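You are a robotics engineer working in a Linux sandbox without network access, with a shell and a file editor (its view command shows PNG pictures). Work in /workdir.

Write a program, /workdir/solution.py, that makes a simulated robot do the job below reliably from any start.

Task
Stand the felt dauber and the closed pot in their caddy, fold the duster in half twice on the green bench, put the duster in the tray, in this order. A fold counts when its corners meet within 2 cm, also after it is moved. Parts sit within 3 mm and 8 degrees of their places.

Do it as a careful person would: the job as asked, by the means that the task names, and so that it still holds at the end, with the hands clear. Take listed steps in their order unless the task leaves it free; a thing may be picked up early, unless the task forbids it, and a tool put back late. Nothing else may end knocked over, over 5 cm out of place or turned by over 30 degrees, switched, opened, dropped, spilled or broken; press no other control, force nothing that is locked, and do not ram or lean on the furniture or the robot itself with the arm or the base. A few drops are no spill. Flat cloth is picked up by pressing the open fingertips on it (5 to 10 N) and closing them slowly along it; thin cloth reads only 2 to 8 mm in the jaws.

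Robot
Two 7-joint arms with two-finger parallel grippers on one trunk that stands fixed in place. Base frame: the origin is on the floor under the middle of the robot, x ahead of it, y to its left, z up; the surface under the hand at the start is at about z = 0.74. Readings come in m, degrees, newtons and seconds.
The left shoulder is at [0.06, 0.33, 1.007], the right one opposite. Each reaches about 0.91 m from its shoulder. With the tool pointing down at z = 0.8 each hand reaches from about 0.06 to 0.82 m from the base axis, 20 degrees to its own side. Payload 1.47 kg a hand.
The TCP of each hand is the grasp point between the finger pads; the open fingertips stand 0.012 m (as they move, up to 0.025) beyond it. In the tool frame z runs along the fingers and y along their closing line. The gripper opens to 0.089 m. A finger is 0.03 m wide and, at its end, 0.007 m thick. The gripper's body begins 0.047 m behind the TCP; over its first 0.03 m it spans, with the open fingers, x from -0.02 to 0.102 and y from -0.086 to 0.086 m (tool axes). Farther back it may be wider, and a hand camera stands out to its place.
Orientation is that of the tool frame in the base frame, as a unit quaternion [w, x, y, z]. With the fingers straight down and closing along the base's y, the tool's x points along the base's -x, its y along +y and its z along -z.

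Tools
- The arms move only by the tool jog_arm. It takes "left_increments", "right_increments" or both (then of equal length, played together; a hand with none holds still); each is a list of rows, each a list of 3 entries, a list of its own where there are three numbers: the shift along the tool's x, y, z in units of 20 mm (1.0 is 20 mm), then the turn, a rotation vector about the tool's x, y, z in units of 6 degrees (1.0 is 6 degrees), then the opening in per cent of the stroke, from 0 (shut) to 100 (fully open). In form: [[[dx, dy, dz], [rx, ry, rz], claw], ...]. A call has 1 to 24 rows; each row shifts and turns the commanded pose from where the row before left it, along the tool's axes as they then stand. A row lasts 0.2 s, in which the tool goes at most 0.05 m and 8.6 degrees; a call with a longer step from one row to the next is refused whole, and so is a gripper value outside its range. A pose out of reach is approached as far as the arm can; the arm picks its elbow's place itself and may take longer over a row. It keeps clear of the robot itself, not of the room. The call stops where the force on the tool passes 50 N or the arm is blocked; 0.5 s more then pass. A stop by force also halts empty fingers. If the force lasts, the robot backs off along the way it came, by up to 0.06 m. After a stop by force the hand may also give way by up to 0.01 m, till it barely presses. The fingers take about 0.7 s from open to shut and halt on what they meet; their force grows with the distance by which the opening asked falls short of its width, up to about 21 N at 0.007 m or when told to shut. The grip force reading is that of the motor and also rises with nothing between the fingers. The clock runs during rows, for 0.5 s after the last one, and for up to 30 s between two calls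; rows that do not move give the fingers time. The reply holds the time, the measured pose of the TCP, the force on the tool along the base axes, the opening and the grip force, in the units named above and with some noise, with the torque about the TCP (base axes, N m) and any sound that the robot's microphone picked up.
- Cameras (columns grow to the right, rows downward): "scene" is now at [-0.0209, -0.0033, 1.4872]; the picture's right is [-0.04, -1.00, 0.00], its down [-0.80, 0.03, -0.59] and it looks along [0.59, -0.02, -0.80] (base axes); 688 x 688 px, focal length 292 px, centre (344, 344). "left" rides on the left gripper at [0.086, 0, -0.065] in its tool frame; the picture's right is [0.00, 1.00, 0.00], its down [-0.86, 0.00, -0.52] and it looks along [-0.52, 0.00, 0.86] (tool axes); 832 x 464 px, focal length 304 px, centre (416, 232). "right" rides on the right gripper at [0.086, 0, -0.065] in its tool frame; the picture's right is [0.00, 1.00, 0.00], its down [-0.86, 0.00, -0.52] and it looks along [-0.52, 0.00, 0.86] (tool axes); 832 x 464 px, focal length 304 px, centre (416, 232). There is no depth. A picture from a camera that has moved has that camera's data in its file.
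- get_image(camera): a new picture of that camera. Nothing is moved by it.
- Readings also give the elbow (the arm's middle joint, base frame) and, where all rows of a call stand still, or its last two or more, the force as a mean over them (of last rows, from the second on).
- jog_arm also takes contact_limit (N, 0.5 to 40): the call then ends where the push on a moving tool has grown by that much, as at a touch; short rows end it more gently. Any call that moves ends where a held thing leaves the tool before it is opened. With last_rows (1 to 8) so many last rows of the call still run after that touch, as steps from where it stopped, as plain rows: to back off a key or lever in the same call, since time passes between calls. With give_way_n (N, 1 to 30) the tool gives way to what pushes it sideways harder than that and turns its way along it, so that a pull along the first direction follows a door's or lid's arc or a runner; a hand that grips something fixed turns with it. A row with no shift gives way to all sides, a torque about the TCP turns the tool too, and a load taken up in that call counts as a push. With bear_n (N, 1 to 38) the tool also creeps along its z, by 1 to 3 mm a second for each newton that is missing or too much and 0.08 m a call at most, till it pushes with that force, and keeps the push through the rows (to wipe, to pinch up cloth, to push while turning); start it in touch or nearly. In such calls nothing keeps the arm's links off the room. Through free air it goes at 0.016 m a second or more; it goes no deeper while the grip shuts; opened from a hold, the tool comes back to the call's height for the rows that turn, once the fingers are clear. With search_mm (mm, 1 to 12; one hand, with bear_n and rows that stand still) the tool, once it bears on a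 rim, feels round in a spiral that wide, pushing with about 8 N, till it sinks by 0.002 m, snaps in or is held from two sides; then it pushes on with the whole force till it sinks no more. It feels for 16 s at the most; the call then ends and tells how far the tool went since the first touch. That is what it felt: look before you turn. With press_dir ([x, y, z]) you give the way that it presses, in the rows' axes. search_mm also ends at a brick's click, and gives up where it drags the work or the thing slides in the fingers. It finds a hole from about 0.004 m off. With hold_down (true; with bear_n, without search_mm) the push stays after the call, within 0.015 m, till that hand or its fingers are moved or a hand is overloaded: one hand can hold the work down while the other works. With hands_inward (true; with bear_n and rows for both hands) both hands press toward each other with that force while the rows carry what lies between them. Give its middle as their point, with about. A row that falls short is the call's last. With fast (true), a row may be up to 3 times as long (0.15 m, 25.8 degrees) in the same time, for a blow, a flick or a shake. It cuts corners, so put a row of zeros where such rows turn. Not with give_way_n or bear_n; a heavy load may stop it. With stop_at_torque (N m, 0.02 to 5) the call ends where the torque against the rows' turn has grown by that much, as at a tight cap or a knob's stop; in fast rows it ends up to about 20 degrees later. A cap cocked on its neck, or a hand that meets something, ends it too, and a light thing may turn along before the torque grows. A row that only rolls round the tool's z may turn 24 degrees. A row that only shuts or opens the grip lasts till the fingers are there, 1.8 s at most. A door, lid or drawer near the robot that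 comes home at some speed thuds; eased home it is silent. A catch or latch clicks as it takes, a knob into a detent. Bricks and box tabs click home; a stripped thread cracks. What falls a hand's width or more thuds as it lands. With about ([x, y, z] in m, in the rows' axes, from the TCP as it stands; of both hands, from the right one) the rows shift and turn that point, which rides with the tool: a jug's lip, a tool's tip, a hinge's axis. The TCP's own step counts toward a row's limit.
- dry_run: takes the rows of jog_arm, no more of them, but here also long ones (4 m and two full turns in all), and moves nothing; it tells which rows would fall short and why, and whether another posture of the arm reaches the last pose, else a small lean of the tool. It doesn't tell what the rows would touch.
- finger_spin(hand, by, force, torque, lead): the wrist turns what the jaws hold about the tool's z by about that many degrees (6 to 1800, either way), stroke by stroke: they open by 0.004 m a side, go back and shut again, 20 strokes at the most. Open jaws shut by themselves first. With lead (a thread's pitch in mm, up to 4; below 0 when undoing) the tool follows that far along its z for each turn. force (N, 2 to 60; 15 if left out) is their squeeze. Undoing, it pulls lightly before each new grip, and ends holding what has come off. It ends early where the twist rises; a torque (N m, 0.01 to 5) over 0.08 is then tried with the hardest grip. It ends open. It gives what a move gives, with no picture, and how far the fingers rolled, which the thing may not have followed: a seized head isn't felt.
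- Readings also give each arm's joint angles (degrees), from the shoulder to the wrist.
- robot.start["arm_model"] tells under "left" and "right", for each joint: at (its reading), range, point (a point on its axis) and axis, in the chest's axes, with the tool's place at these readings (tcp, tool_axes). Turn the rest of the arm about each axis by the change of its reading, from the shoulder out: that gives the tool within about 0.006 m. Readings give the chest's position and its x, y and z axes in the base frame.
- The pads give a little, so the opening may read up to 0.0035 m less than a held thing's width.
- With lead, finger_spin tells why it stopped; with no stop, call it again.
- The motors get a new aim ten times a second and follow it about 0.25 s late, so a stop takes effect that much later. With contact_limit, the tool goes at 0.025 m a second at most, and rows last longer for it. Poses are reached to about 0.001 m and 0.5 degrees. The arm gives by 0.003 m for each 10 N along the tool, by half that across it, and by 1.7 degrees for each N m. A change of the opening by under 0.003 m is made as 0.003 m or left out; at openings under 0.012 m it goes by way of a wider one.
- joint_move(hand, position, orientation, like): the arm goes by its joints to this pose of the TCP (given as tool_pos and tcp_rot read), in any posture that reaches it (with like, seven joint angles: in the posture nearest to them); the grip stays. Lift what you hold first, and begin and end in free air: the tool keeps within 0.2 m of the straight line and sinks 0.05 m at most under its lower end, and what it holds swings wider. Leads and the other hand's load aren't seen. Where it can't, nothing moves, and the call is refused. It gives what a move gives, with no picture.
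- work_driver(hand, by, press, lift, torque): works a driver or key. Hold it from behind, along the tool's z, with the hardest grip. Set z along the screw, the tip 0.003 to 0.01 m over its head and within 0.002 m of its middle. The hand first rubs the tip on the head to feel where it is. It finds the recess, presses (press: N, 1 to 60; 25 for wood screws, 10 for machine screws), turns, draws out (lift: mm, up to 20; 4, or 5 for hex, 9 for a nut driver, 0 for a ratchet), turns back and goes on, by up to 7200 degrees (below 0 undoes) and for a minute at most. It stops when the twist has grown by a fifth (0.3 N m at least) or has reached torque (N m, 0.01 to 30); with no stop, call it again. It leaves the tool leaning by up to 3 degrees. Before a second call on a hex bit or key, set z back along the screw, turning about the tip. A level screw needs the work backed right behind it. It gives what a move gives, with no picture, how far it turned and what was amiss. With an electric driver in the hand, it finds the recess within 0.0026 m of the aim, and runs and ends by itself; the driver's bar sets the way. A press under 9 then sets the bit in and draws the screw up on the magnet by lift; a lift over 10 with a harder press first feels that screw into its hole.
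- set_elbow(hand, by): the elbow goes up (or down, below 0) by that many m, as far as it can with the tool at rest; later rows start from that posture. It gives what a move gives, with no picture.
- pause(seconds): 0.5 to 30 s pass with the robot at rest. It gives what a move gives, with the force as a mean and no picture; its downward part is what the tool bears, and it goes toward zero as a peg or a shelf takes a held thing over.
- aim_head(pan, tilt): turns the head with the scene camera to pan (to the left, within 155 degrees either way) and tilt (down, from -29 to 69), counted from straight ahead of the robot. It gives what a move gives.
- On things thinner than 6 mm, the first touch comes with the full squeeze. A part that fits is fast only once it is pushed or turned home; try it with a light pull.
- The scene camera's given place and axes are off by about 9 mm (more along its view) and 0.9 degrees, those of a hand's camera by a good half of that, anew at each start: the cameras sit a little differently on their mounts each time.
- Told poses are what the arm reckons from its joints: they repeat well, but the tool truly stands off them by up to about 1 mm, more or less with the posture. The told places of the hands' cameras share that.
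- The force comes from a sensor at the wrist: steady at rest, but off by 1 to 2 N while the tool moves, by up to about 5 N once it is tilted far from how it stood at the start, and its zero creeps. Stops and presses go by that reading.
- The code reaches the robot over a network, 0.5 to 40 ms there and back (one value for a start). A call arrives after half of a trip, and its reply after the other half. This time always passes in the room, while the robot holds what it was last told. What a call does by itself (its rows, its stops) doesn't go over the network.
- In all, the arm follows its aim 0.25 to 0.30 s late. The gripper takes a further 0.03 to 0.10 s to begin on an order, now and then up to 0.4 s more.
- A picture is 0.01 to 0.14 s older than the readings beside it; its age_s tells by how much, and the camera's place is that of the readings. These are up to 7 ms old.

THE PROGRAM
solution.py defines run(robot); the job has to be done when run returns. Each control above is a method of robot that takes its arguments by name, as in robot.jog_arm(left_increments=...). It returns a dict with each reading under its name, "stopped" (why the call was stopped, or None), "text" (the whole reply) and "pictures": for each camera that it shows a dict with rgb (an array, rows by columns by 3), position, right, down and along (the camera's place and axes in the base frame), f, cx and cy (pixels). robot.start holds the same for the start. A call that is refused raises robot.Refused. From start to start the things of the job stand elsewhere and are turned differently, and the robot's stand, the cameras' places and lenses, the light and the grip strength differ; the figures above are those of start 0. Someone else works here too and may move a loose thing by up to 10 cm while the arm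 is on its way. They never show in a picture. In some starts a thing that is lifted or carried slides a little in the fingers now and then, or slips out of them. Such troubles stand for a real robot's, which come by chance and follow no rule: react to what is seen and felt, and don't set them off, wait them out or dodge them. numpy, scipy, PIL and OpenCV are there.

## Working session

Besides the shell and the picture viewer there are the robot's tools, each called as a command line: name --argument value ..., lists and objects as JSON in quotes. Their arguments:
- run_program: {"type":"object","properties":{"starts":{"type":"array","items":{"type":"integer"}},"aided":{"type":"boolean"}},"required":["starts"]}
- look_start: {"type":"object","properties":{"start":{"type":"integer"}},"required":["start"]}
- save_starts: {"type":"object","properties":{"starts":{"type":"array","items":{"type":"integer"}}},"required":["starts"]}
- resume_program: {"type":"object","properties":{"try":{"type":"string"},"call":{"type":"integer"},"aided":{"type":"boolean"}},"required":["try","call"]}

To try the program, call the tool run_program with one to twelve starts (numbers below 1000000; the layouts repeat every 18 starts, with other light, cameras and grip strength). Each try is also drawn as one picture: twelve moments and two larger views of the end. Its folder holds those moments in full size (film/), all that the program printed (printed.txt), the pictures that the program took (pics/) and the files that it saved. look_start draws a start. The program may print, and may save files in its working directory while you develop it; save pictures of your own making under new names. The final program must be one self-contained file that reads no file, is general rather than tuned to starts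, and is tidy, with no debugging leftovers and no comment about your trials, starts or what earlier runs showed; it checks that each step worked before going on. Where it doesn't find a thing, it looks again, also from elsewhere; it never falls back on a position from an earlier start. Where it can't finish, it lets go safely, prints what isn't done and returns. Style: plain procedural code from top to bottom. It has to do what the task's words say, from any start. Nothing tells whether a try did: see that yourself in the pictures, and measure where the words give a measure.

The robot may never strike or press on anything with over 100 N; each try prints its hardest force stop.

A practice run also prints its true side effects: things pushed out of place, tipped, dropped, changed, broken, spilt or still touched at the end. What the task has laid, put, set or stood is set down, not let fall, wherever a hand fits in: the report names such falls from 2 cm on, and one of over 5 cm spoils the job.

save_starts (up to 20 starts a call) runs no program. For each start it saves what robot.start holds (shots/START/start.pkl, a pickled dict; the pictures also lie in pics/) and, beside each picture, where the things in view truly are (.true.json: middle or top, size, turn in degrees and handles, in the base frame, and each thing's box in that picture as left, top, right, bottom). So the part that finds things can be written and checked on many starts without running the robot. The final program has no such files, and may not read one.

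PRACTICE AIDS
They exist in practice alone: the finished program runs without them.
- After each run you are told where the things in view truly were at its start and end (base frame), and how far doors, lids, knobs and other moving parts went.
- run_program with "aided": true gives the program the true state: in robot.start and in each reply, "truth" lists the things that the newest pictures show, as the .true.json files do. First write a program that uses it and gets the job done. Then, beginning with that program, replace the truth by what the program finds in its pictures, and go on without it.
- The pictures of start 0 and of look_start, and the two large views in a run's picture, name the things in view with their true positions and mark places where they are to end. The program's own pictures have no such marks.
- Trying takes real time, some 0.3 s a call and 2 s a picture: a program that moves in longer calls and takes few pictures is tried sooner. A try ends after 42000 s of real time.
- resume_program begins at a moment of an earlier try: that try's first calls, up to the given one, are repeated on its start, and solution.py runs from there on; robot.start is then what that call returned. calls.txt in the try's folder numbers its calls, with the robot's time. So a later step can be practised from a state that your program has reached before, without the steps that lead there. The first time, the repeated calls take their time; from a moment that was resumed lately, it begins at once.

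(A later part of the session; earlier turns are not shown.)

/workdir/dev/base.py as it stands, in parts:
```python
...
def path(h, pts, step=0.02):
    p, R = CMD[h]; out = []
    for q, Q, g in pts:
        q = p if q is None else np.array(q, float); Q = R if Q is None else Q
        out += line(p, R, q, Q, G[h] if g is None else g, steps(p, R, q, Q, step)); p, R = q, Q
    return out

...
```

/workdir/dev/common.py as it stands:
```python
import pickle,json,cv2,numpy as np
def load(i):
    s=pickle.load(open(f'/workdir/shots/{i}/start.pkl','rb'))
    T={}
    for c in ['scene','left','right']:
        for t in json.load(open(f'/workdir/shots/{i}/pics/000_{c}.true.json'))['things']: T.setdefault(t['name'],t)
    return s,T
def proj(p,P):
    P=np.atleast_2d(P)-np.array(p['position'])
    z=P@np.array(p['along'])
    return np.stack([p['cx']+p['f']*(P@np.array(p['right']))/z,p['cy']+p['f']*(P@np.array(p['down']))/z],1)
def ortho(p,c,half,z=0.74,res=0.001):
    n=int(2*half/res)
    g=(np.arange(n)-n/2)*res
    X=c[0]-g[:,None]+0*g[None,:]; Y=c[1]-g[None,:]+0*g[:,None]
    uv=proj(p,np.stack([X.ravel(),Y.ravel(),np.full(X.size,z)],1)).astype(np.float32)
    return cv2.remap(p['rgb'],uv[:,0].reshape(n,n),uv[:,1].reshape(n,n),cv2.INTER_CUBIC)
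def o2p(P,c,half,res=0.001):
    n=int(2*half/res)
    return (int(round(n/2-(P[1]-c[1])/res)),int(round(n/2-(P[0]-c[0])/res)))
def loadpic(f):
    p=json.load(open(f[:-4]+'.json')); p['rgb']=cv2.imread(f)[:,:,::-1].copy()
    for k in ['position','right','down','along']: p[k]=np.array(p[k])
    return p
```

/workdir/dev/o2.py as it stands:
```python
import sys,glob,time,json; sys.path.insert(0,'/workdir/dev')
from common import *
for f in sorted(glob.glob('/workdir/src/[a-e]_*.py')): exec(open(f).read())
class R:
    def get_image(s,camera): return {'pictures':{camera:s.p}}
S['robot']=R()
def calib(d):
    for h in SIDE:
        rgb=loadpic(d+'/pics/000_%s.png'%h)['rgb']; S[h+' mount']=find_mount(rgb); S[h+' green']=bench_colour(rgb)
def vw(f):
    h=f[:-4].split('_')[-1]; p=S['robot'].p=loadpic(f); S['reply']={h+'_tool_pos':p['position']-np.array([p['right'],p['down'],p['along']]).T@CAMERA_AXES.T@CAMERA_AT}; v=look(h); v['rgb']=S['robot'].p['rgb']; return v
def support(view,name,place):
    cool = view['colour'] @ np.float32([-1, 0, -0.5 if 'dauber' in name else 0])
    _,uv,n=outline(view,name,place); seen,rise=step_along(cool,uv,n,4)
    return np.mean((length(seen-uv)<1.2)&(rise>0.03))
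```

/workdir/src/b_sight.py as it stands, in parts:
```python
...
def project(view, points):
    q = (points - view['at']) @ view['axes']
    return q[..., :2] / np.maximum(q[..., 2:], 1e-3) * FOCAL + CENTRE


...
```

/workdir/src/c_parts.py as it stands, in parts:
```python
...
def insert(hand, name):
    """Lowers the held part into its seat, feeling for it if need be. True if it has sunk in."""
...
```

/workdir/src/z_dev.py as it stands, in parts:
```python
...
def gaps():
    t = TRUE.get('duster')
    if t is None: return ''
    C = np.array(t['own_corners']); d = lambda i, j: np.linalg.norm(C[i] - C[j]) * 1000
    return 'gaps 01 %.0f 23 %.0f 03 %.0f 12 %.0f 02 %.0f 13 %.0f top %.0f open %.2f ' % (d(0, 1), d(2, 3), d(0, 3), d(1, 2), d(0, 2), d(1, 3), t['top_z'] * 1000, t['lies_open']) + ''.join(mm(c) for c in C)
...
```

run_program --starts '[20,21,27,30]' --aided true

```text
start 20: the program ran to its end; ended at 480 s after 242 calls; force stops 0; side effects: none; picture: runs/033_start20/film.png
truly, at the start (base frame, m): caddy middle [0.46, -0.245, 0.748], turned -75.0 degrees; turned pot middle [0.45, -0.071, 0.759], turned 76.0 degrees; turned lid middle [0.348, -0.209, 0.756], turned -109.0 degrees; felt dauber middle [0.335, -0.069, 0.767], turned -178.0 degrees; duster middle [0.507, 0.125, 0.756], its own corners [[0.525, 0.175, 0.741], [0.609, 0.163, 0.755], [0.42, 0.036, 0.741], [0.459, 0.19, 0.741]], 27% lying open; green bench top [0.64, -0.32, 0.74], turned 180.0 degrees; tray top [0.649, -0.207, 0.745], turned -81.0 degrees; maple pillar middle [0.412, -0.373, 0.822], turned -90.0 degrees; maple pillar middle [0.412, -0.421, 0.822], turned -90.0 degrees; vane wheel middle [0.578, -0.43, 0.763], turned -90.0 degrees; tray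 middle [0.649, -0.207, 0.755], turned -81.0 degrees; maple pillar middle [0.412, -0.469, 0.822], turned -90.0 degrees; maple pillar middle [0.412, -0.517, 0.822], turned -90.0 degrees; red candle middle [0.358, -0.373, 0.78], turned -90.0 degrees; red candle middle [0.358, -0.421, 0.78], turned -90.0 degrees; pillar rack middle [0.385, -0.445, 0.752], turned -90.0 degrees
truly, at the end (base frame, m): caddy middle [0.46, -0.245, 0.748], turned -74.0 degrees; turned pot middle [0.453, -0.217, 0.763], turned 78.0 degrees; turned lid middle [0.454, -0.217, 0.79], turned -108.0 degrees; felt dauber middle [0.471, -0.286, 0.771], turned -178.0 degrees; duster middle [0.449, 0.091, 0.743], its own corners [[0.36, 0.26, 0.741], [0.572, 0.217, 0.743], [0.575, -0.08, 0.741], [0.344, -0.033, 0.74]], 80% lying open; green bench top [0.64, -0.32, 0.74], turned 180.0 degrees; tray top [0.649, -0.207, 0.745], turned -81.0 degrees; maple pillar middle [0.412, -0.517, 0.822], turned -90.0 degrees; maple pillar middle [0.412, -0.469, 0.822], turned -90.0 degrees; maple pillar middle [0.412, -0.421, 0.822], turned -90.0 degrees; turned tree middle [0.358, -0.596, 0.783], turned -90.0 degrees; red candle middle [0.358, -0.517, 0.78], turned -90.0 degrees; turned tree middle [0.358, -0.643, 0.783], turned -90.0 degrees; red candle middle [0.358, -0.469, 0.78], turned -90.0 degrees; red tape gun middle [0.504, 0.45, 0.769], turned 0.0 degrees; maple pillar middle [0.412, -0.373, 0.822], turned -90.0 degrees
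truly, parts that move: postal carton right bottom flap turns from 90 (shut) to 0 (open) degrees: -0 at the start, -0 to -0 on the way, -0 at the end; postal carton back bottom flap turns from 90 (shut) to 0 (open) degrees: 0 at the start, 0 to 0 on the way, 0 at the end; postal carton right wall turns from 90 (shut) to 0 (open) degrees: 2 at the start, 2 to 2 on the way, 2 at the end; postal carton back wall turns from 90 (shut) to 0 (open) degrees: 178 at the start, 178 to 178 on the way, 178 at the end; postal carton right top flap turns from 90 (shut) to 0 (open) degrees: -0 at the start, -0 to -0 on the way, -0 at the end; postal carton back top flap turns from 90 (shut) to 0 (open) degrees: 0 at the start, 0 to 0 on the way, 0 at the end

start 21: the program ran to its end; ended at 295 s after 186 calls; force stops 0; side effects: none; picture: runs/033_start21/film.png
truly, at the start (base frame, m): caddy middle [0.4, -0.1, 0.748], turned -90.0 degrees; turned pot middle [0.301, -0.05, 0.759], turned 38.0 degrees; turned lid middle [0.372, 0.063, 0.756], turned -110.0 degrees; felt dauber middle [0.384, -0.203, 0.767], turned 22.0 degrees; duster middle [0.463, 0.233, 0.756], its own corners [[0.508, 0.251, 0.741], [0.549, 0.168, 0.761], [0.335, 0.225, 0.741], [0.469, 0.322, 0.741]], 29% lying open; green bench top [0.59, -0.22, 0.74], turned 180.0 degrees; tray top [0.589, -0.086, 0.745], turned -80.0 degrees; maple pillar middle [0.362, -0.273, 0.822], turned -90.0 degrees; maple pillar middle [0.362, -0.321, 0.822], turned -90.0 degrees; red candle middle [0.308, -0.273, 0.78], turned -90.0 degrees; maple pillar middle [0.362, -0.369, 0.822], turned -90.0 degrees; red candle middle [0.308, -0.321, 0.78], turned -90.0 degrees; vane wheel middle [0.528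, -0.33, 0.763], turned -90.0 degrees; tray middle [0.589, -0.086, 0.755], turned -80.0 degrees; maple pillar middle [0.362, -0.417, 0.822], turned -90.0 degrees; pillar rack middle [0.335, -0.345, 0.752], turned -90.0 degrees
truly, at the end (base frame, m): caddy middle [0.402, -0.1, 0.748], turned -90.0 degrees; turned pot middle [0.402, -0.071, 0.763], turned 43.0 degrees; turned lid middle [0.402, -0.071, 0.79], turned -110.0 degrees; felt dauber middle [0.402, -0.143, 0.771], turned 23.0 degrees; duster middle [0.463, 0.233, 0.756], its own corners [[0.508, 0.251, 0.741], [0.549, 0.168, 0.761], [0.335, 0.225, 0.741], [0.469, 0.322, 0.741]], 29% lying open; green bench top [0.59, -0.22, 0.74], turned 180.0 degrees; tray top [0.589, -0.086, 0.745], turned -80.0 degrees; fan shaft middle [0.308, -0.684, 0.825], turned -90.0 degrees; maple pillar middle [0.362, -0.417, 0.822], turned -90.0 degrees; tray middle [0.589, -0.086, 0.755], turned -80.0 degrees; turned tree middle [0.308, -0.543, 0.783], turned -90.0 degrees; turned tree middle [0.308, -0.59, 0.783], turned -90.0 degrees; turned tree middle [0.308, -0.496, 0.783], turned -90.0 degrees; turned tree middle [0.308, -0.637, 0.783], turned -90.0 degrees; maple pillar middle [0.362, -0.369, 0.822], turned -90.0 degrees; pyramid base middle [0.495, -0.54, 0.755], turned -90.0 degrees
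truly, parts that move: postal carton back wall turns from 90 (shut) to 0 (open) degrees: 178 at the start, 178 to 178 on the way, 178 at the end; postal carton back bottom flap turns from 90 (shut) to 0 (open) degrees: 0 at the start, 0 to 0 on the way, 0 at the end; postal carton back top flap turns from 90 (shut) to 0 (open) degrees: 0 at the start, 0 to 0 on the way, 0 at the end

start 27: the program ran to its end; ended at 392 s after 217 calls; force stops 0; side effects: none; picture: runs/033_start27/film.png
truly, at the start (base frame, m): caddy middle [0.55, -0.15, 0.748], turned -90.0 degrees; turned pot middle [0.454, -0.072, 0.759], turned 52.0 degrees; turned lid middle [0.629, 0.04, 0.756], turned -150.0 degrees; felt dauber middle [0.463, -0.211, 0.767], turned 125.0 degrees; duster middle [0.57, 0.16, 0.759], its own corners [[0.598, 0.207, 0.743], [0.664, 0.144, 0.766], [0.479, 0.098, 0.741], [0.52, 0.248, 0.743]], 28% lying open; green bench top [0.74, -0.27, 0.74], turned 180.0 degrees; tray top [0.726, -0.149, 0.745], turned -101.0 degrees; maple pillar middle [0.512, -0.323, 0.822], turned -90.0 degrees; red candle middle [0.458, -0.323, 0.78], turned -90.0 degrees; maple pillar middle [0.512, -0.371, 0.822], turned -90.0 degrees; red candle middle [0.458, -0.371, 0.78], turned -90.0 degrees; maple pillar middle [0.512, -0.419, 0.822], turned -90.0 degrees; red candle middle [0.458, -0.419, 0.78], turned -90.0 degrees; pillar rack middle [0.485, -0.395, 0.752], turned -90.0 degrees; maple pillar middle [0.512, -0.467, 0.822], turned -90.0 degrees; red candle middle [0.458, -0.467, 0.78], turned -90.0 degrees
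truly, at the end (base frame, m): caddy middle [0.551, -0.15, 0.748], turned -90.0 degrees; turned pot middle [0.551, -0.122, 0.763], turned 52.0 degrees; turned lid middle [0.552, -0.122, 0.79], turned -147.0 degrees; felt dauber middle [0.551, -0.193, 0.771], turned 125.0 degrees; duster middle [0.517, 0.16, 0.745], its own corners [[0.702, 0.268, 0.75], [0.394, 0.332, 0.743], [0.476, 0.046, 0.743], [0.588, 0.08, 0.769]], 69% lying open; green bench top [0.74, -0.27, 0.74], turned 180.0 degrees; tray top [0.726, -0.149, 0.745], turned -101.0 degrees; red tape gun middle [0.604, 0.5, 0.769], turned 0.0 degrees; fan shaft middle [0.458, -0.734, 0.825], turned -90.0 degrees; maple pillar middle [0.512, -0.467, 0.822], turned -90.0 degrees; turned tree middle [0.458, -0.546, 0.783], turned -90.0 degrees; turned tree middle [0.458, -0.593, 0.783], turned -90.0 degrees; turned tree middle [0.458, -0.64, 0.783], turned -90.0 degrees; maple pillar middle [0.512, -0.419, 0.822], turned -90.0 degrees; red candle middle [0.458, -0.467, 0.78], turned -90.0 degrees; turned tree middle [0.458, -0.687, 0.783], turned -90.0 degrees
truly, parts that move: postal carton back bottom flap turns from 90 (shut) to 0 (open) degrees: 0 at the start, 0 to 0 on the way, 0 at the end; postal carton back wall turns from 90 (shut) to 0 (open) degrees: 178 at the start, 178 to 178 on the way, 178 at the end; postal carton back top flap turns from 90 (shut) to 0 (open) degrees: 0 at the start, 0 to 0 on the way, 0 at the end; postal carton front bottom flap turns from 90 (shut) to 0 (open) degrees: 0 at the start, 0 to 0 on the way, 0 at the end

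start 30: the program ran to its end; ended at 310 s after 168 calls; force stops 0; side effects: none; picture: runs/033_start30/film.png
truly, at the start (base frame, m): caddy middle [0.362, -0.191, 0.748], turned -90.0 degrees; turned pot middle [0.374, -0.062, 0.759], turned 154.0 degrees; turned lid middle [0.27, -0.208, 0.756], turned 119.0 degrees; felt dauber middle [0.294, -0.285, 0.767], turned 69.0 degrees; duster middle [0.426, 0.143, 0.76], its own corners [[0.452, 0.2, 0.741], [0.522, 0.138, 0.761], [0.326, 0.075, 0.741], [0.396, 0.222, 0.741]], 27% lying open; green bench top [0.54, -0.32, 0.74], turned 180.0 degrees; tray top [0.554, -0.215, 0.745], turned -93.0 degrees; maple pillar middle [0.312, -0.373, 0.822], turned -90.0 degrees; maple pillar middle [0.312, -0.421, 0.822], turned -90.0 degrees; maple pillar middle [0.312, -0.469, 0.822], turned -90.0 degrees; maple pillar middle [0.312, -0.517, 0.822], turned -90.0 degrees; red candle middle [0.258, -0.373, 0.78], turned -90.0 degrees; vane wheel middle [0.478, -0.43, 0.763], turned -90.0 degrees; red candle middle [0.258, -0.421, 0.78], turned -90.0 degrees; pillar rack middle [0.285, -0.445, 0.752], turned -90.0 degrees; red candle middle [0.258, -0.469, 0.78], turned -90.0 degrees
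truly, at the end (base frame, m): caddy middle [0.362, -0.191, 0.748], turned -90.0 degrees; turned pot middle [0.362, -0.163, 0.763], turned 154.0 degrees; turned lid middle [0.363, -0.164, 0.79], turned 120.0 degrees; felt dauber middle [0.362, -0.234, 0.771], turned 69.0 degrees; duster middle [0.549, -0.233, 0.749], its own corners [[0.617, -0.175, 0.775], [0.62, -0.175, 0.748], [0.626, -0.156, 0.752], [0.626, -0.155, 0.747]], 26% lying open; green bench top [0.54, -0.32, 0.74], turned 180.0 degrees; tray top [0.554, -0.215, 0.745], turned -93.0 degrees; maple pillar middle [0.312, -0.517, 0.822], turned -90.0 degrees; maple pillar middle [0.312, -0.469, 0.822], turned -90.0 degrees; maple pillar middle [0.312, -0.421, 0.822], turned -90.0 degrees; red tape gun middle [0.404, 0.45, 0.769], turned 0.0 degrees; pyramid base middle [0.445, -0.64, 0.755], turned -90.0 degrees; postal carton right wall middle [0.38, 0.62, 0.744], turned to 2.0 degrees (shut 90.0, open 0.0); postal carton back wall middle [0.38, 0.65, 0.751], turned to 178.0 degrees (shut 90.0, open 0.0); maple pillar middle [0.312, -0.373, 0.822], turned -90.0 degrees; postal carton back top flap middle [0.469, 0.65, 0.751], turned to 0.0 degrees (shut 90.0, open 0.0)
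truly, parts that move: postal carton right wall turns from 90 (shut) to 0 (open) degrees: 2 at the start, 2 to 2 on the way, 2 at the end; postal carton back wall turns from 90 (shut) to 0 (open) degrees: 178 at the start, 178 to 178 on the way, 178 at the end; postal carton right top flap turns from 90 (shut) to 0 (open) degrees: -0 at the start, -0 to -0 on the way, -0 at the end; postal carton back top flap turns from 90 (shut) to 0 (open) degrees: 0 at the start, 0 to 0 on the way, 0 at the end; postal carton right bottom flap turns from 90 (shut) to 0 (open) degrees: -0 at the start, -0 to -0 on the way, -0 at the end; postal carton back bottom flap turns from 90 (shut) to 0 (open) degrees: 0 at the start, 0 to 0 on the way, 0 at the end; postal carton left wall turns from 90 (shut) to 0 (open) degrees: 2 at the start, 2 to 2 on the way, 2 at the end; postal carton left top flap turns from 90 (shut) to 0 (open) degrees: 0 at the start, 0 to 0 on the way, 0 at the end
```

```bash
cd /workdir; cat > dev/rep.py <<'E'
import sys,glob,cv2,numpy as np
ims=[]
for d in sorted(glob.glob('/workdir/runs/%s_*'%sys.argv[1])):
    if len(sys.argv)>2 and d.split('start')[1] not in sys.argv[2:]: continue
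    im=cv2.imread(d+'/dbg.jpg')
    if im is None: continue
    cv2.putText(im,d.split('start')[1],(4,290),0,1,(0,255,255),2); ims.append(im)
im=np.vstack(ims); k=min(0.85,2000/im.shape[0])
cv2.imwrite('/workdir/dev/v.jpg',cv2.resize(im,None,fx=k,fy=k,interpolation=cv2.INTER_AREA))
E
python3 dev/rep.py 033; for s in 20 21; do echo == $s; sed -n '/patch/,$p' runs/033_start$s/log.txt | cut -c1-170 | sed 's/gaps.*top/top/' | head -32; done; grep -c SEARCH runs/033*/log.txt; grep -h 'STOW' runs/033*/log.txt | tr '\n' ' '
```

```text
== 20
t87 patch (480 106) (300 321)
t98  trace A0.28 f3.9 122x209 s79 top 810 open 0.27 (525 175 741)(609 163 755)(420 36 741)(459 190 741)
t122  pinch True (579 161 768) w8.7 | (440 25 766) w2.0
t122  take_pair True (579 161 768) w8.7 | (440 25 766) w2.0
t129  lift_pair True (310 204 1066) w2.9 | (310 7 1066) w2.0
t141 SPREAD
t152  trace A0.60 f4.1 221x267 s97 top 780 open 0.58 (514 209 741)(649 246 761)(578 -14 741)(404 18 741)
t170  pinch True (486 224 766) w2.3 | (434 38 766) w2.0
t170  take_pair True (486 224 766) w2.3 | (434 38 766) w2.0
t175  lift_pair True (650 205 1066) w2.3 | (650 9 1065) w2.0
t187 SPREAD
t196  trace A0.87 f1.4 279x297 s49 top 763 open 0.84 (369 215 743)(616 277 752)(612 -15 741)(349 10 741)
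t219  pinch True (589 262 766) w2.0 | (586 11 766) w2.0
t219  take_pair True (589 262 766) w2.0 | (586 11 766) w2.0
t225  lift_pair True (311 232 1067) w2.0 | (310 -21 1065) w2.0
t237 SPREAD
t248  trace A0.91 f1.2 279x311 s13 top 752 open 0.88 (350 264 741)(612 237 740)(603 -54 741)(352 -38 752)
t265  pinch True (375 242 766) w10.7 | (376 -20 766) w2.0
t265  take_pair True (375 242 766) w10.7 | (376 -20 766) w2.0
t272  lift_pair True (649 238 1066) w10.7 | (650 -26 1066) w2.0
t283 SPREAD
t294  trace A0.87 f1.0 263x309 s84 top 757 open 0.84 (335 254 741)(553 247 741)(579 -61 741)(312 -41 746)
t316  pinch True (558 226 766) w10.7 | (566 -45 766) w8.1
t316  take_pair True (558 226 766) w10.7 | (566 -45 766) w8.1
t322  lift_pair True (309 242 1065) w10.4 | (311 -30 1066) w2.3
t334 SPREAD
t343  trace A0.79 f0.8 242x311 s11 top 765 open 0.75 (406 269 741)(619 251 741)(595 -45 741)(395 -32 741)
t360  pinch True (418 251 766) w2.0 | (420 -25 766) w2.3
t360  take_pair True (418 251 766) w2.0 | (420 -25 766) w2.3
t365  lift_pair True (650 244 1065) w2.0 | (651 -34 1066) w2.3
t376 SPREAD
t386  trace A0.84 f1.5 257x312 s17 top 758 open 0.81 (364 263 741)(568 251 741)(578 -51 741)(347 -34 740)
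== 21
t90 patch (475 228) (248 421)
t100  trace A0.30 f4.7 131x207 s85 top 796 open 0.29 (508 251 741)(549 168 761)(335 225 741)(469 322 741)
t105   REFUSED joint_move it found no way there; nothing moved
t105   NOSWING right [0.35, 0.2, 0.98, -184.91, 0.0, 0.0, 55.0]
t105   SHORT ['m can: row 23 (row 23: the arm would meet the other arm; short by 0.028 m and 1.0 degrees)'] {'right': [0.35, 0.2, 0.95, -184.91, 0.0, 0.0, 55.0]}
t110   SHORT ['arm can: row 1 (row 1: the arm would meet the other arm; short by 0.028 m and 1.0 degrees)'] {'right': [0.35, 0.2, 0.85, -184.91, 0.0, 0.0, 55.0]}
t111  take_pair False (530 187 850) w48.8 | (352 176 983) w48.0
t113 SPREAD
t125  trace A0.30 f4.6 131x207 s85 top 796 open 0.29 (508 251 741)(549 168 761)(335 225 741)(469 322 741)
t129   REFUSED joint_move it found no way there; nothing moved
t129   NOSWING right [0.35, 0.2, 0.98, -184.91, 0.0, 0.0, 55.0]
t129   SHORT ['m can: row 23 (row 23: the arm would meet the other arm; short by 0.026 m and 1.0 degrees)'] {'right': [0.35, 0.2, 0.95, -184.91, 0.0, 0.0, 55.0]}
t134   SHORT ['arm can: row 1 (row 1: the arm would meet the other arm; short by 0.027 m and 1.0 degrees)'] {'right': [0.35, 0.2, 0.85, -184.91, 0.0, 0.0, 55.0]}
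t135  take_pair False (531 188 850) w48.8 | (351 177 982) w48.3
t137 SPREAD
t137   SHORT ['arm can: row 1 (row 1: the arm would meet the other arm; short by 0.019 m and 0.0 degrees)'] {'right': [0.35, 0.18, 1.06, -183.78, -0.0, -0.11, 30.0]}
t138   SHORT ['arm can: row 1 (row 1: the arm would meet the other arm; short by 0.024 m and 0.0 degrees)'] {'right': [0.35, 0.18, 1.06, -183.78, -0.0, -0.11, 30.0]}
t149  trace A0.30 f4.7 131x207 s85 top 796 open 0.29 (508 251 741)(549 168 761)(335 225 741)(469 322 741)
t154   REFUSED joint_move it found no way there; nothing moved
t154   NOSWING right [0.35, 0.2, 0.98, -185.1, 0.0, 0.0, 55.0]
t154   SHORT ['m can: row 23 (row 23: the arm would meet the other arm; short by 0.028 m and 1.0 degrees)'] {'right': [0.35, 0.2, 0.95, -185.1, 0.0, 0.0, 55.0]}
t159   SHORT ['arm can: row 1 (row 1: the arm would meet the other arm; short by 0.028 m and 1.0 degrees)'] {'right': [0.35, 0.2, 0.85, -185.1, 0.0, 0.0, 55.0]}
t160  take_pair False (530 187 850) w48.3 | (352 176 982) w49.3
t162 SPREAD
t162   SHORT ['arm can: row 1 (row 1: the arm would meet the other arm; short by 0.017 m and 0.0 degrees)'] {'right': [0.35, 0.18, 1.06, -183.78, -0.11, 0.0, 30.0]}
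t174  trace A0.30 f4.7 131x206 s84 top 796 open 0.29 (508 251 741)(549 168 761)(335 225 741)(469 322 741)
t178   REFUSED joint_move it found no way there; nothing moved
t178   NOSWING right [0.35, 0.2, 0.98, -184.93, 0.0, 0.0, 55.0]
t178   SHORT ['m can: row 23 (row 23: the arm would meet the other arm; short by 0.028 m and 1.0 degrees)'] {'right': [0.35, 0.2, 0.95, -184.93, 0.0, 0.0, 55.0]}
t183   SHORT ['arm can: row 1 (row 1: the arm would meet the other arm; short by 0.026 m and 1.0 degrees)'] {'right': [0.35, 0.2, 0.85, -184.93, 0.0, 0.0, 55.0]}
t184  take_pair False (531 188 850) w48.8 | (352 176 982) w49.3
t186 SPREAD
runs/033_start20/log.txt:0
runs/033_start21/log.txt:1
runs/033_start27/log.txt:1
runs/033_start30/log.txt:0
t43 STOW dauber True t66 STOW pot True t87 STOW lid True t45 STOW dauber True t68 STOW pot True t90 STOW lid True t38 STOW dauber True t61 STOW pot True t88 STOW lid True t39 STOW dauber True t62 STOW pot True t83 STOW lid True 
```

View /workdir/dev/v.jpg

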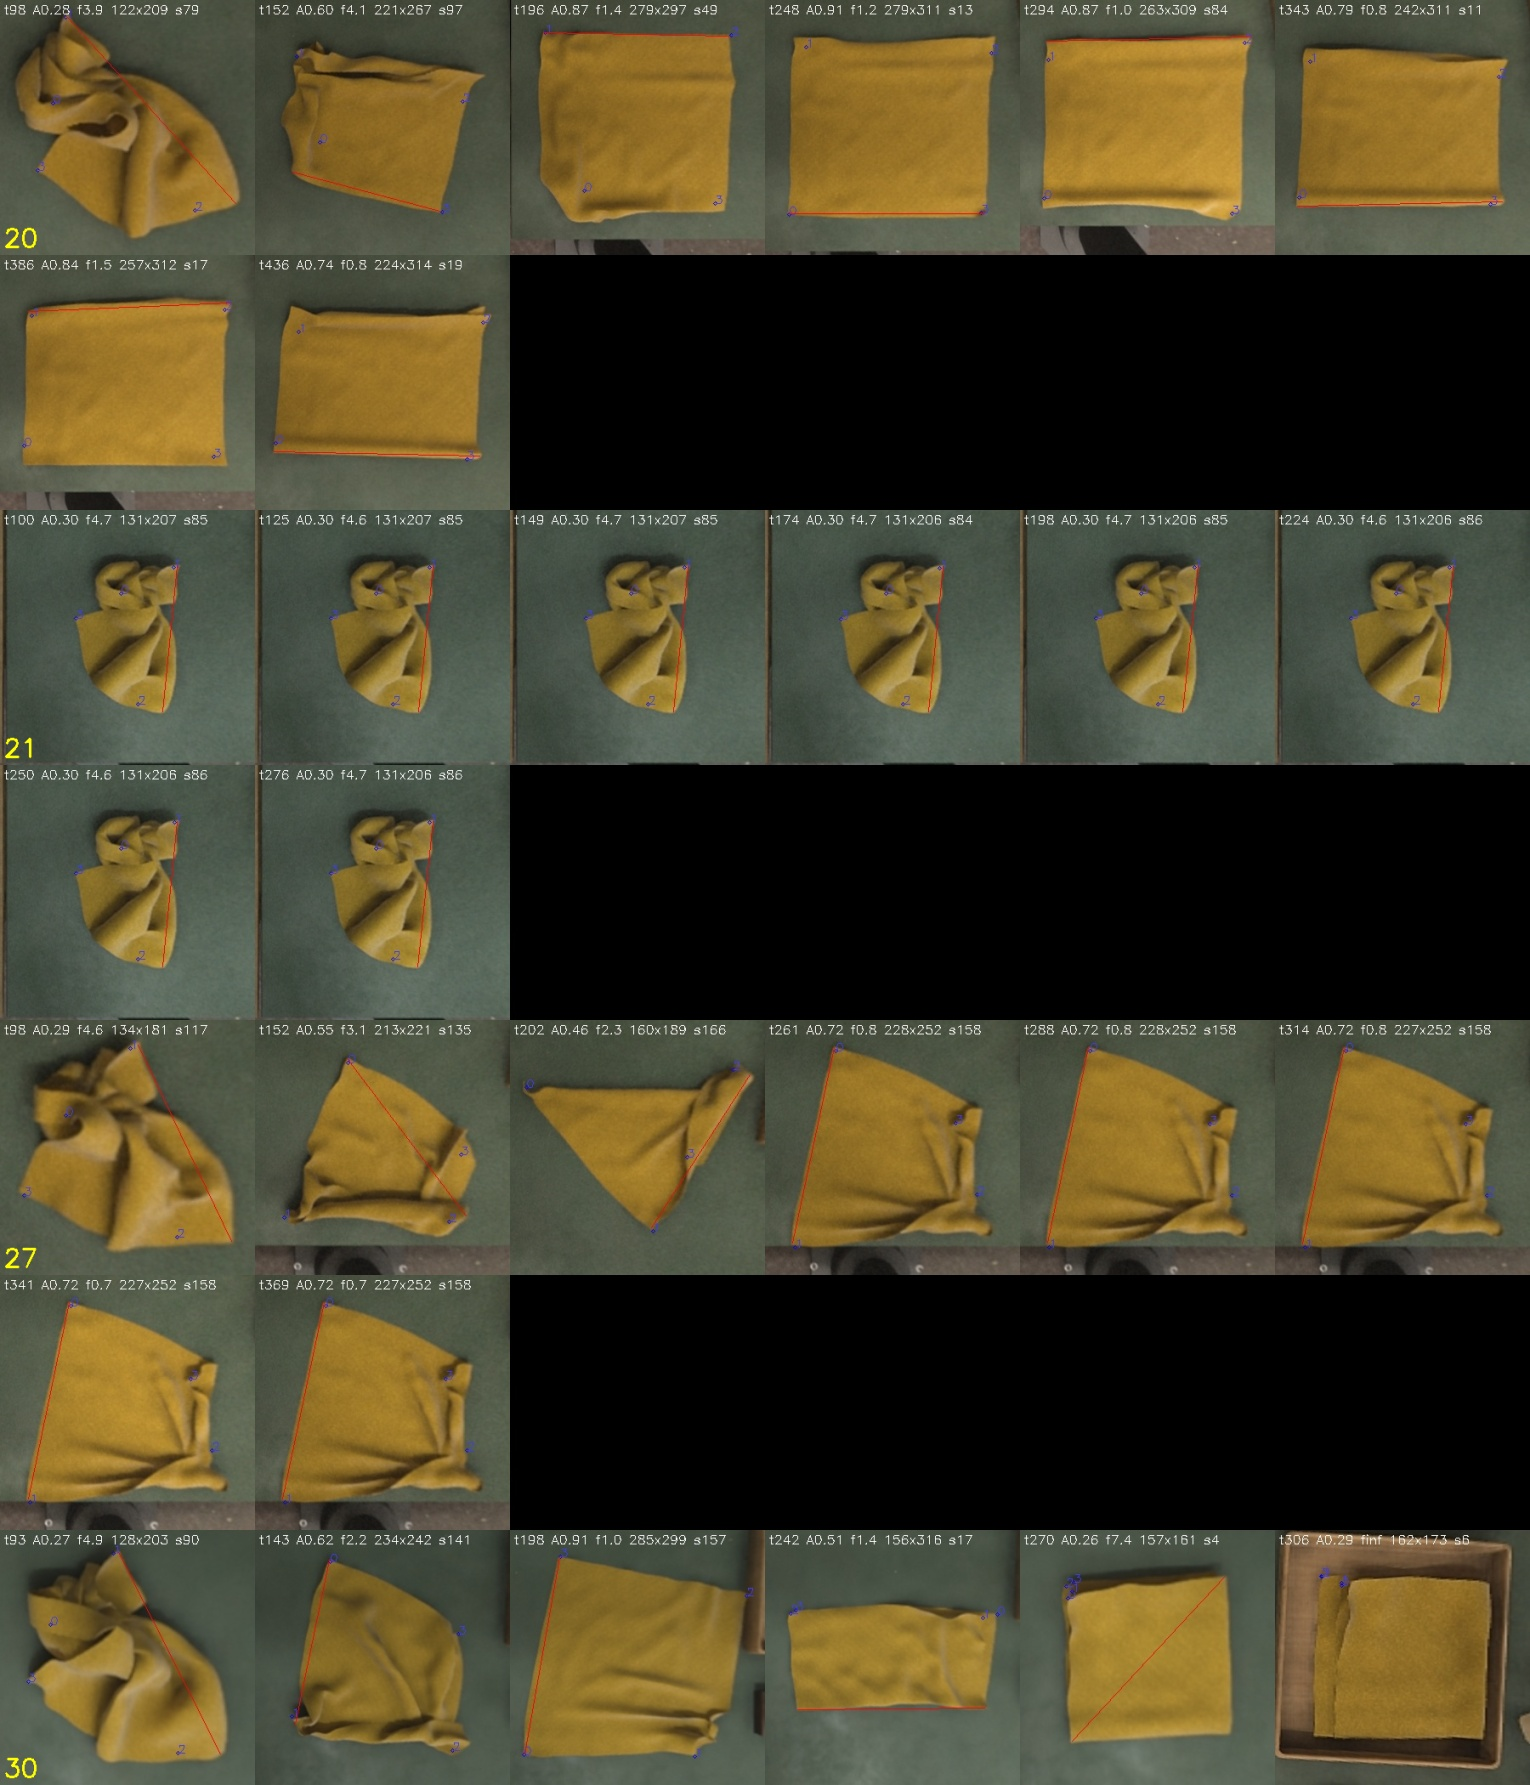

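```bash
cd /workdir; sed -n '/patch/,$p' runs/033_start30/log.txt | grep -v take_pair | cut -c1-200 | tail -16; sed -n '/patch/,$p' runs/033_start27/log.txt | cut -c1-170 | sed 's/gaps.*top/top/' | grep -v 'pinch ' | sed -n '2,24p'; grep -h -B1 -A2 SEARCH runs/033*/log.txt | cut -c1-140
```

```text
t133 SPREAD
t143  trace A0.62 f2.2 234x242 s141 gaps 01 250 23 182 03 232 12 258 02 354 13 292 top 782 open 0.60 (590 170 754)(347 229 760)(294 -23 743)(476 -32 741)
t168  pinch True (567 153 766) w5.6 | (332 191 766) w5.9
t175  lift_pair True (644 210 1066) w2.1 | (645 -30 1065) w2.4
t187 SPREAD
t198  trace A0.91 f1.0 285x299 s157 gaps 01 268 23 298 03 316 12 265 02 429 13 377 top 767 open 0.88 (296 240 744)(294 -28 742)(546 -109 748)(607 183 741)
t218  pinch True (563 34 766) w2.1 | (314 83 766) w2.1
t224  lift_pair True (552 219 920) w2.1 | (552 -38 922) w2.1
t232 FOLD_SHEET
t242  trace A0.51 f1.4 156x316 s17 gaps 01 26 23 11 03 316 12 302 02 325 13 293 top 758 open 0.49 (467 -79 741)(462 -56 752)(468 246 745)(473 237 741)
t253  pinch_edge True (402 -32 767) w7.3 | (420 -560 1060) w88.9
t263 FOLD_STRIP
t270  trace A0.26 f7.4 157x161 s4 gaps 01 31 23 9 03 35 12 8 02 33 13 9 top 772 open 0.26 (457 241 772)(464 237 742)(469 243 741)(473 235 741)
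t286  pinch_edge True (420 560 1060) w88.6 | (402 133 766) w8.4
t300 LAY_IN_TRAY
t306  trace A0.29 finf 162x173 s6 gaps 01 27 23 5 03 36 12 20 02 31 13 21 top 775 open 0.26 (617 -175 775)(620 -175 748)(626 -156 752)(626 -155 747)
t98  trace A0.29 f4.6 134x181 s117 top 815 open 0.28 (598 207 743)(664 144 766)(479 98 741)(520 248 743)
t122  take_pair True (641 154 768) w5.6 | (494 73 767) w7.6
t129  lift_pair True (751 255 1064) w1.9 | (751 84 1062) w1.9
t142 SPREAD
t152  trace A0.55 f3.1 213x221 s135 top 778 open 0.53 (683 224 753)(440 325 751)(433 66 742)(539 47 741)
t172  take_pair True (661 219 766) w2.4 | (444 76 774) w4.3
t179  lift_pair True (412 300 1067) w2.4 | (412 39 1064) w4.0
t186   SHORT [' far as the arm can: row 8 (row 8: the arm is stretched; short by 0.002 m and 0.0 degrees)'] {'left': [0.73, 0.33, 0.77, 270.0, 0.0, 0.0, 55.0], 'right': [
t191 SPREAD
t202  trace A0.46 f2.3 160x189 s166 top 776 open 0.45 (733 338 751)(507 139 753)(760 14 744)(623 86 741)
t231  take_pair True (546 148 766) w1.9 | (752 22 768) w3.6
t238  lift_pair True (749 291 1064) w1.9 | (751 50 1060) w3.6
t250 SPREAD
t261  trace A0.72 f0.8 228x252 s158 top 769 open 0.69 (702 268 750)(394 332 743)(476 46 743)(588 80 769)
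t266   REFUSED joint_move it found no way there; nothing moved
t266   NOSWING right [0.42, 0.31, 0.98, -192.09, 6.84, 12.21, 55.0]
t271   SHORT ['arm can: row 1 (row 1: the arm would meet the other arm; short by 0.009 m and 0.0 degrees)'] {'right': [0.42, 0.31, 0.85, -192.09, 3.91, 6.98, 55.0]}
t272   SHORT ['arm can: row 1 (row 1: the arm would meet the other arm; short by 0.009 m and 1.0 degrees)'] {'right': [0.42, 0.31, 0.85, -192.09, 3.91, 6.98, 55.0]}
t273  take_pair False (681 251 850) w48.4 | (417 299 981) w48.8
t275 SPREAD
t275   SHORT ['arm can: row 1 (row 1: the arm would meet the other arm; short by 0.021 m and 1.0 degrees)'] {'right': [0.42, 0.3, 1.06, -191.44, 9.01, 16.62, 30.0]}
t276   SHORT ['arm can: row 1 (row 1: the arm would meet the other arm; short by 0.024 m and 2.0 degrees)'] {'right': [0.42, 0.3, 1.06, -191.44, 9.11, 16.49, 30.0]}
t288  trace A0.72 f0.8 228x252 s158 top 769 open 0.69 (702 268 750)(394 332 743)(476 46 743)(588 80 769)
t33   STOP jog_arm stopped in row 3 (right hand): it sank and bears again, or is held from two sides; the commanded pose is now the measured
t33   SEARCH from ['(402 -142 802)']
t41 insert right dauber True (400 -139 789) w19.2 F [-0.0, 0.0, 1.0] (401 -141) foot 744.0 tilt 7
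t45  find caddy (402 -100) 271 sc0.85 err(1 -0) 
--
t81   STOP jog_arm stopped in row 3 (right hand): it sank and bears again, or is held from two sides; the commanded pose is now the measured
t81   SEARCH from ['(553 -120 824)']
t84 insert right lid True (551 -121 818) w17.5 F [-0.0, 0.0, 1.0] (552 -122) foot 774.0 tilt 0
t88  find caddy (550 -149) 270 sc0.81 err(-1 1) 
```

```bash
cd /workdir; ls runs/033_start30/film | tr '\n' ' '; python3 - <<'E'
import pickle,cv2,numpy as np,sys
sys.path.insert(0,'/workdir/dev')
from o2 import *
D=pickle.load(open('/workdir/runs/033_start30/data.pkl','rb'))
ims=[]
for d in D[2:]:
    C=np.array(d['truth']['own_corners']); c=C[:2].mean(0) if d is not D[2] else C[1]
    u=project(d['view'],c); k=0.3
    im=cv2.warpAffine(d['rgb'][:,:,::-1],np.array([[k,0,u[0]-k*200],[0,k,u[1]-k*200]]),(400,400),flags=cv2.INTER_CUBIC|cv2.WARP_INVERSE_MAP)
    for j,q in enumerate(project(d['view'],C)): 
        q=((q-u)/k+200).astype(int); cv2.circle(im,tuple(q.tolist()),2,(255,0,0)); cv2.putText(im,str(j),tuple(q.tolist()),0,0.5,(255,0,0))
    ims.append(im)
cv2.imwrite('/workdir/dev/v.jpg',np.hstack(ims))
E
```

```text
00_0s.png 01_20s.png 02_45s.png 03_63s.png 04_80s.png 05_97s.png 06_128s.png 07_151s.png 08_181s.png 09_214s.png 10_272s.png 11_310s.png 
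```

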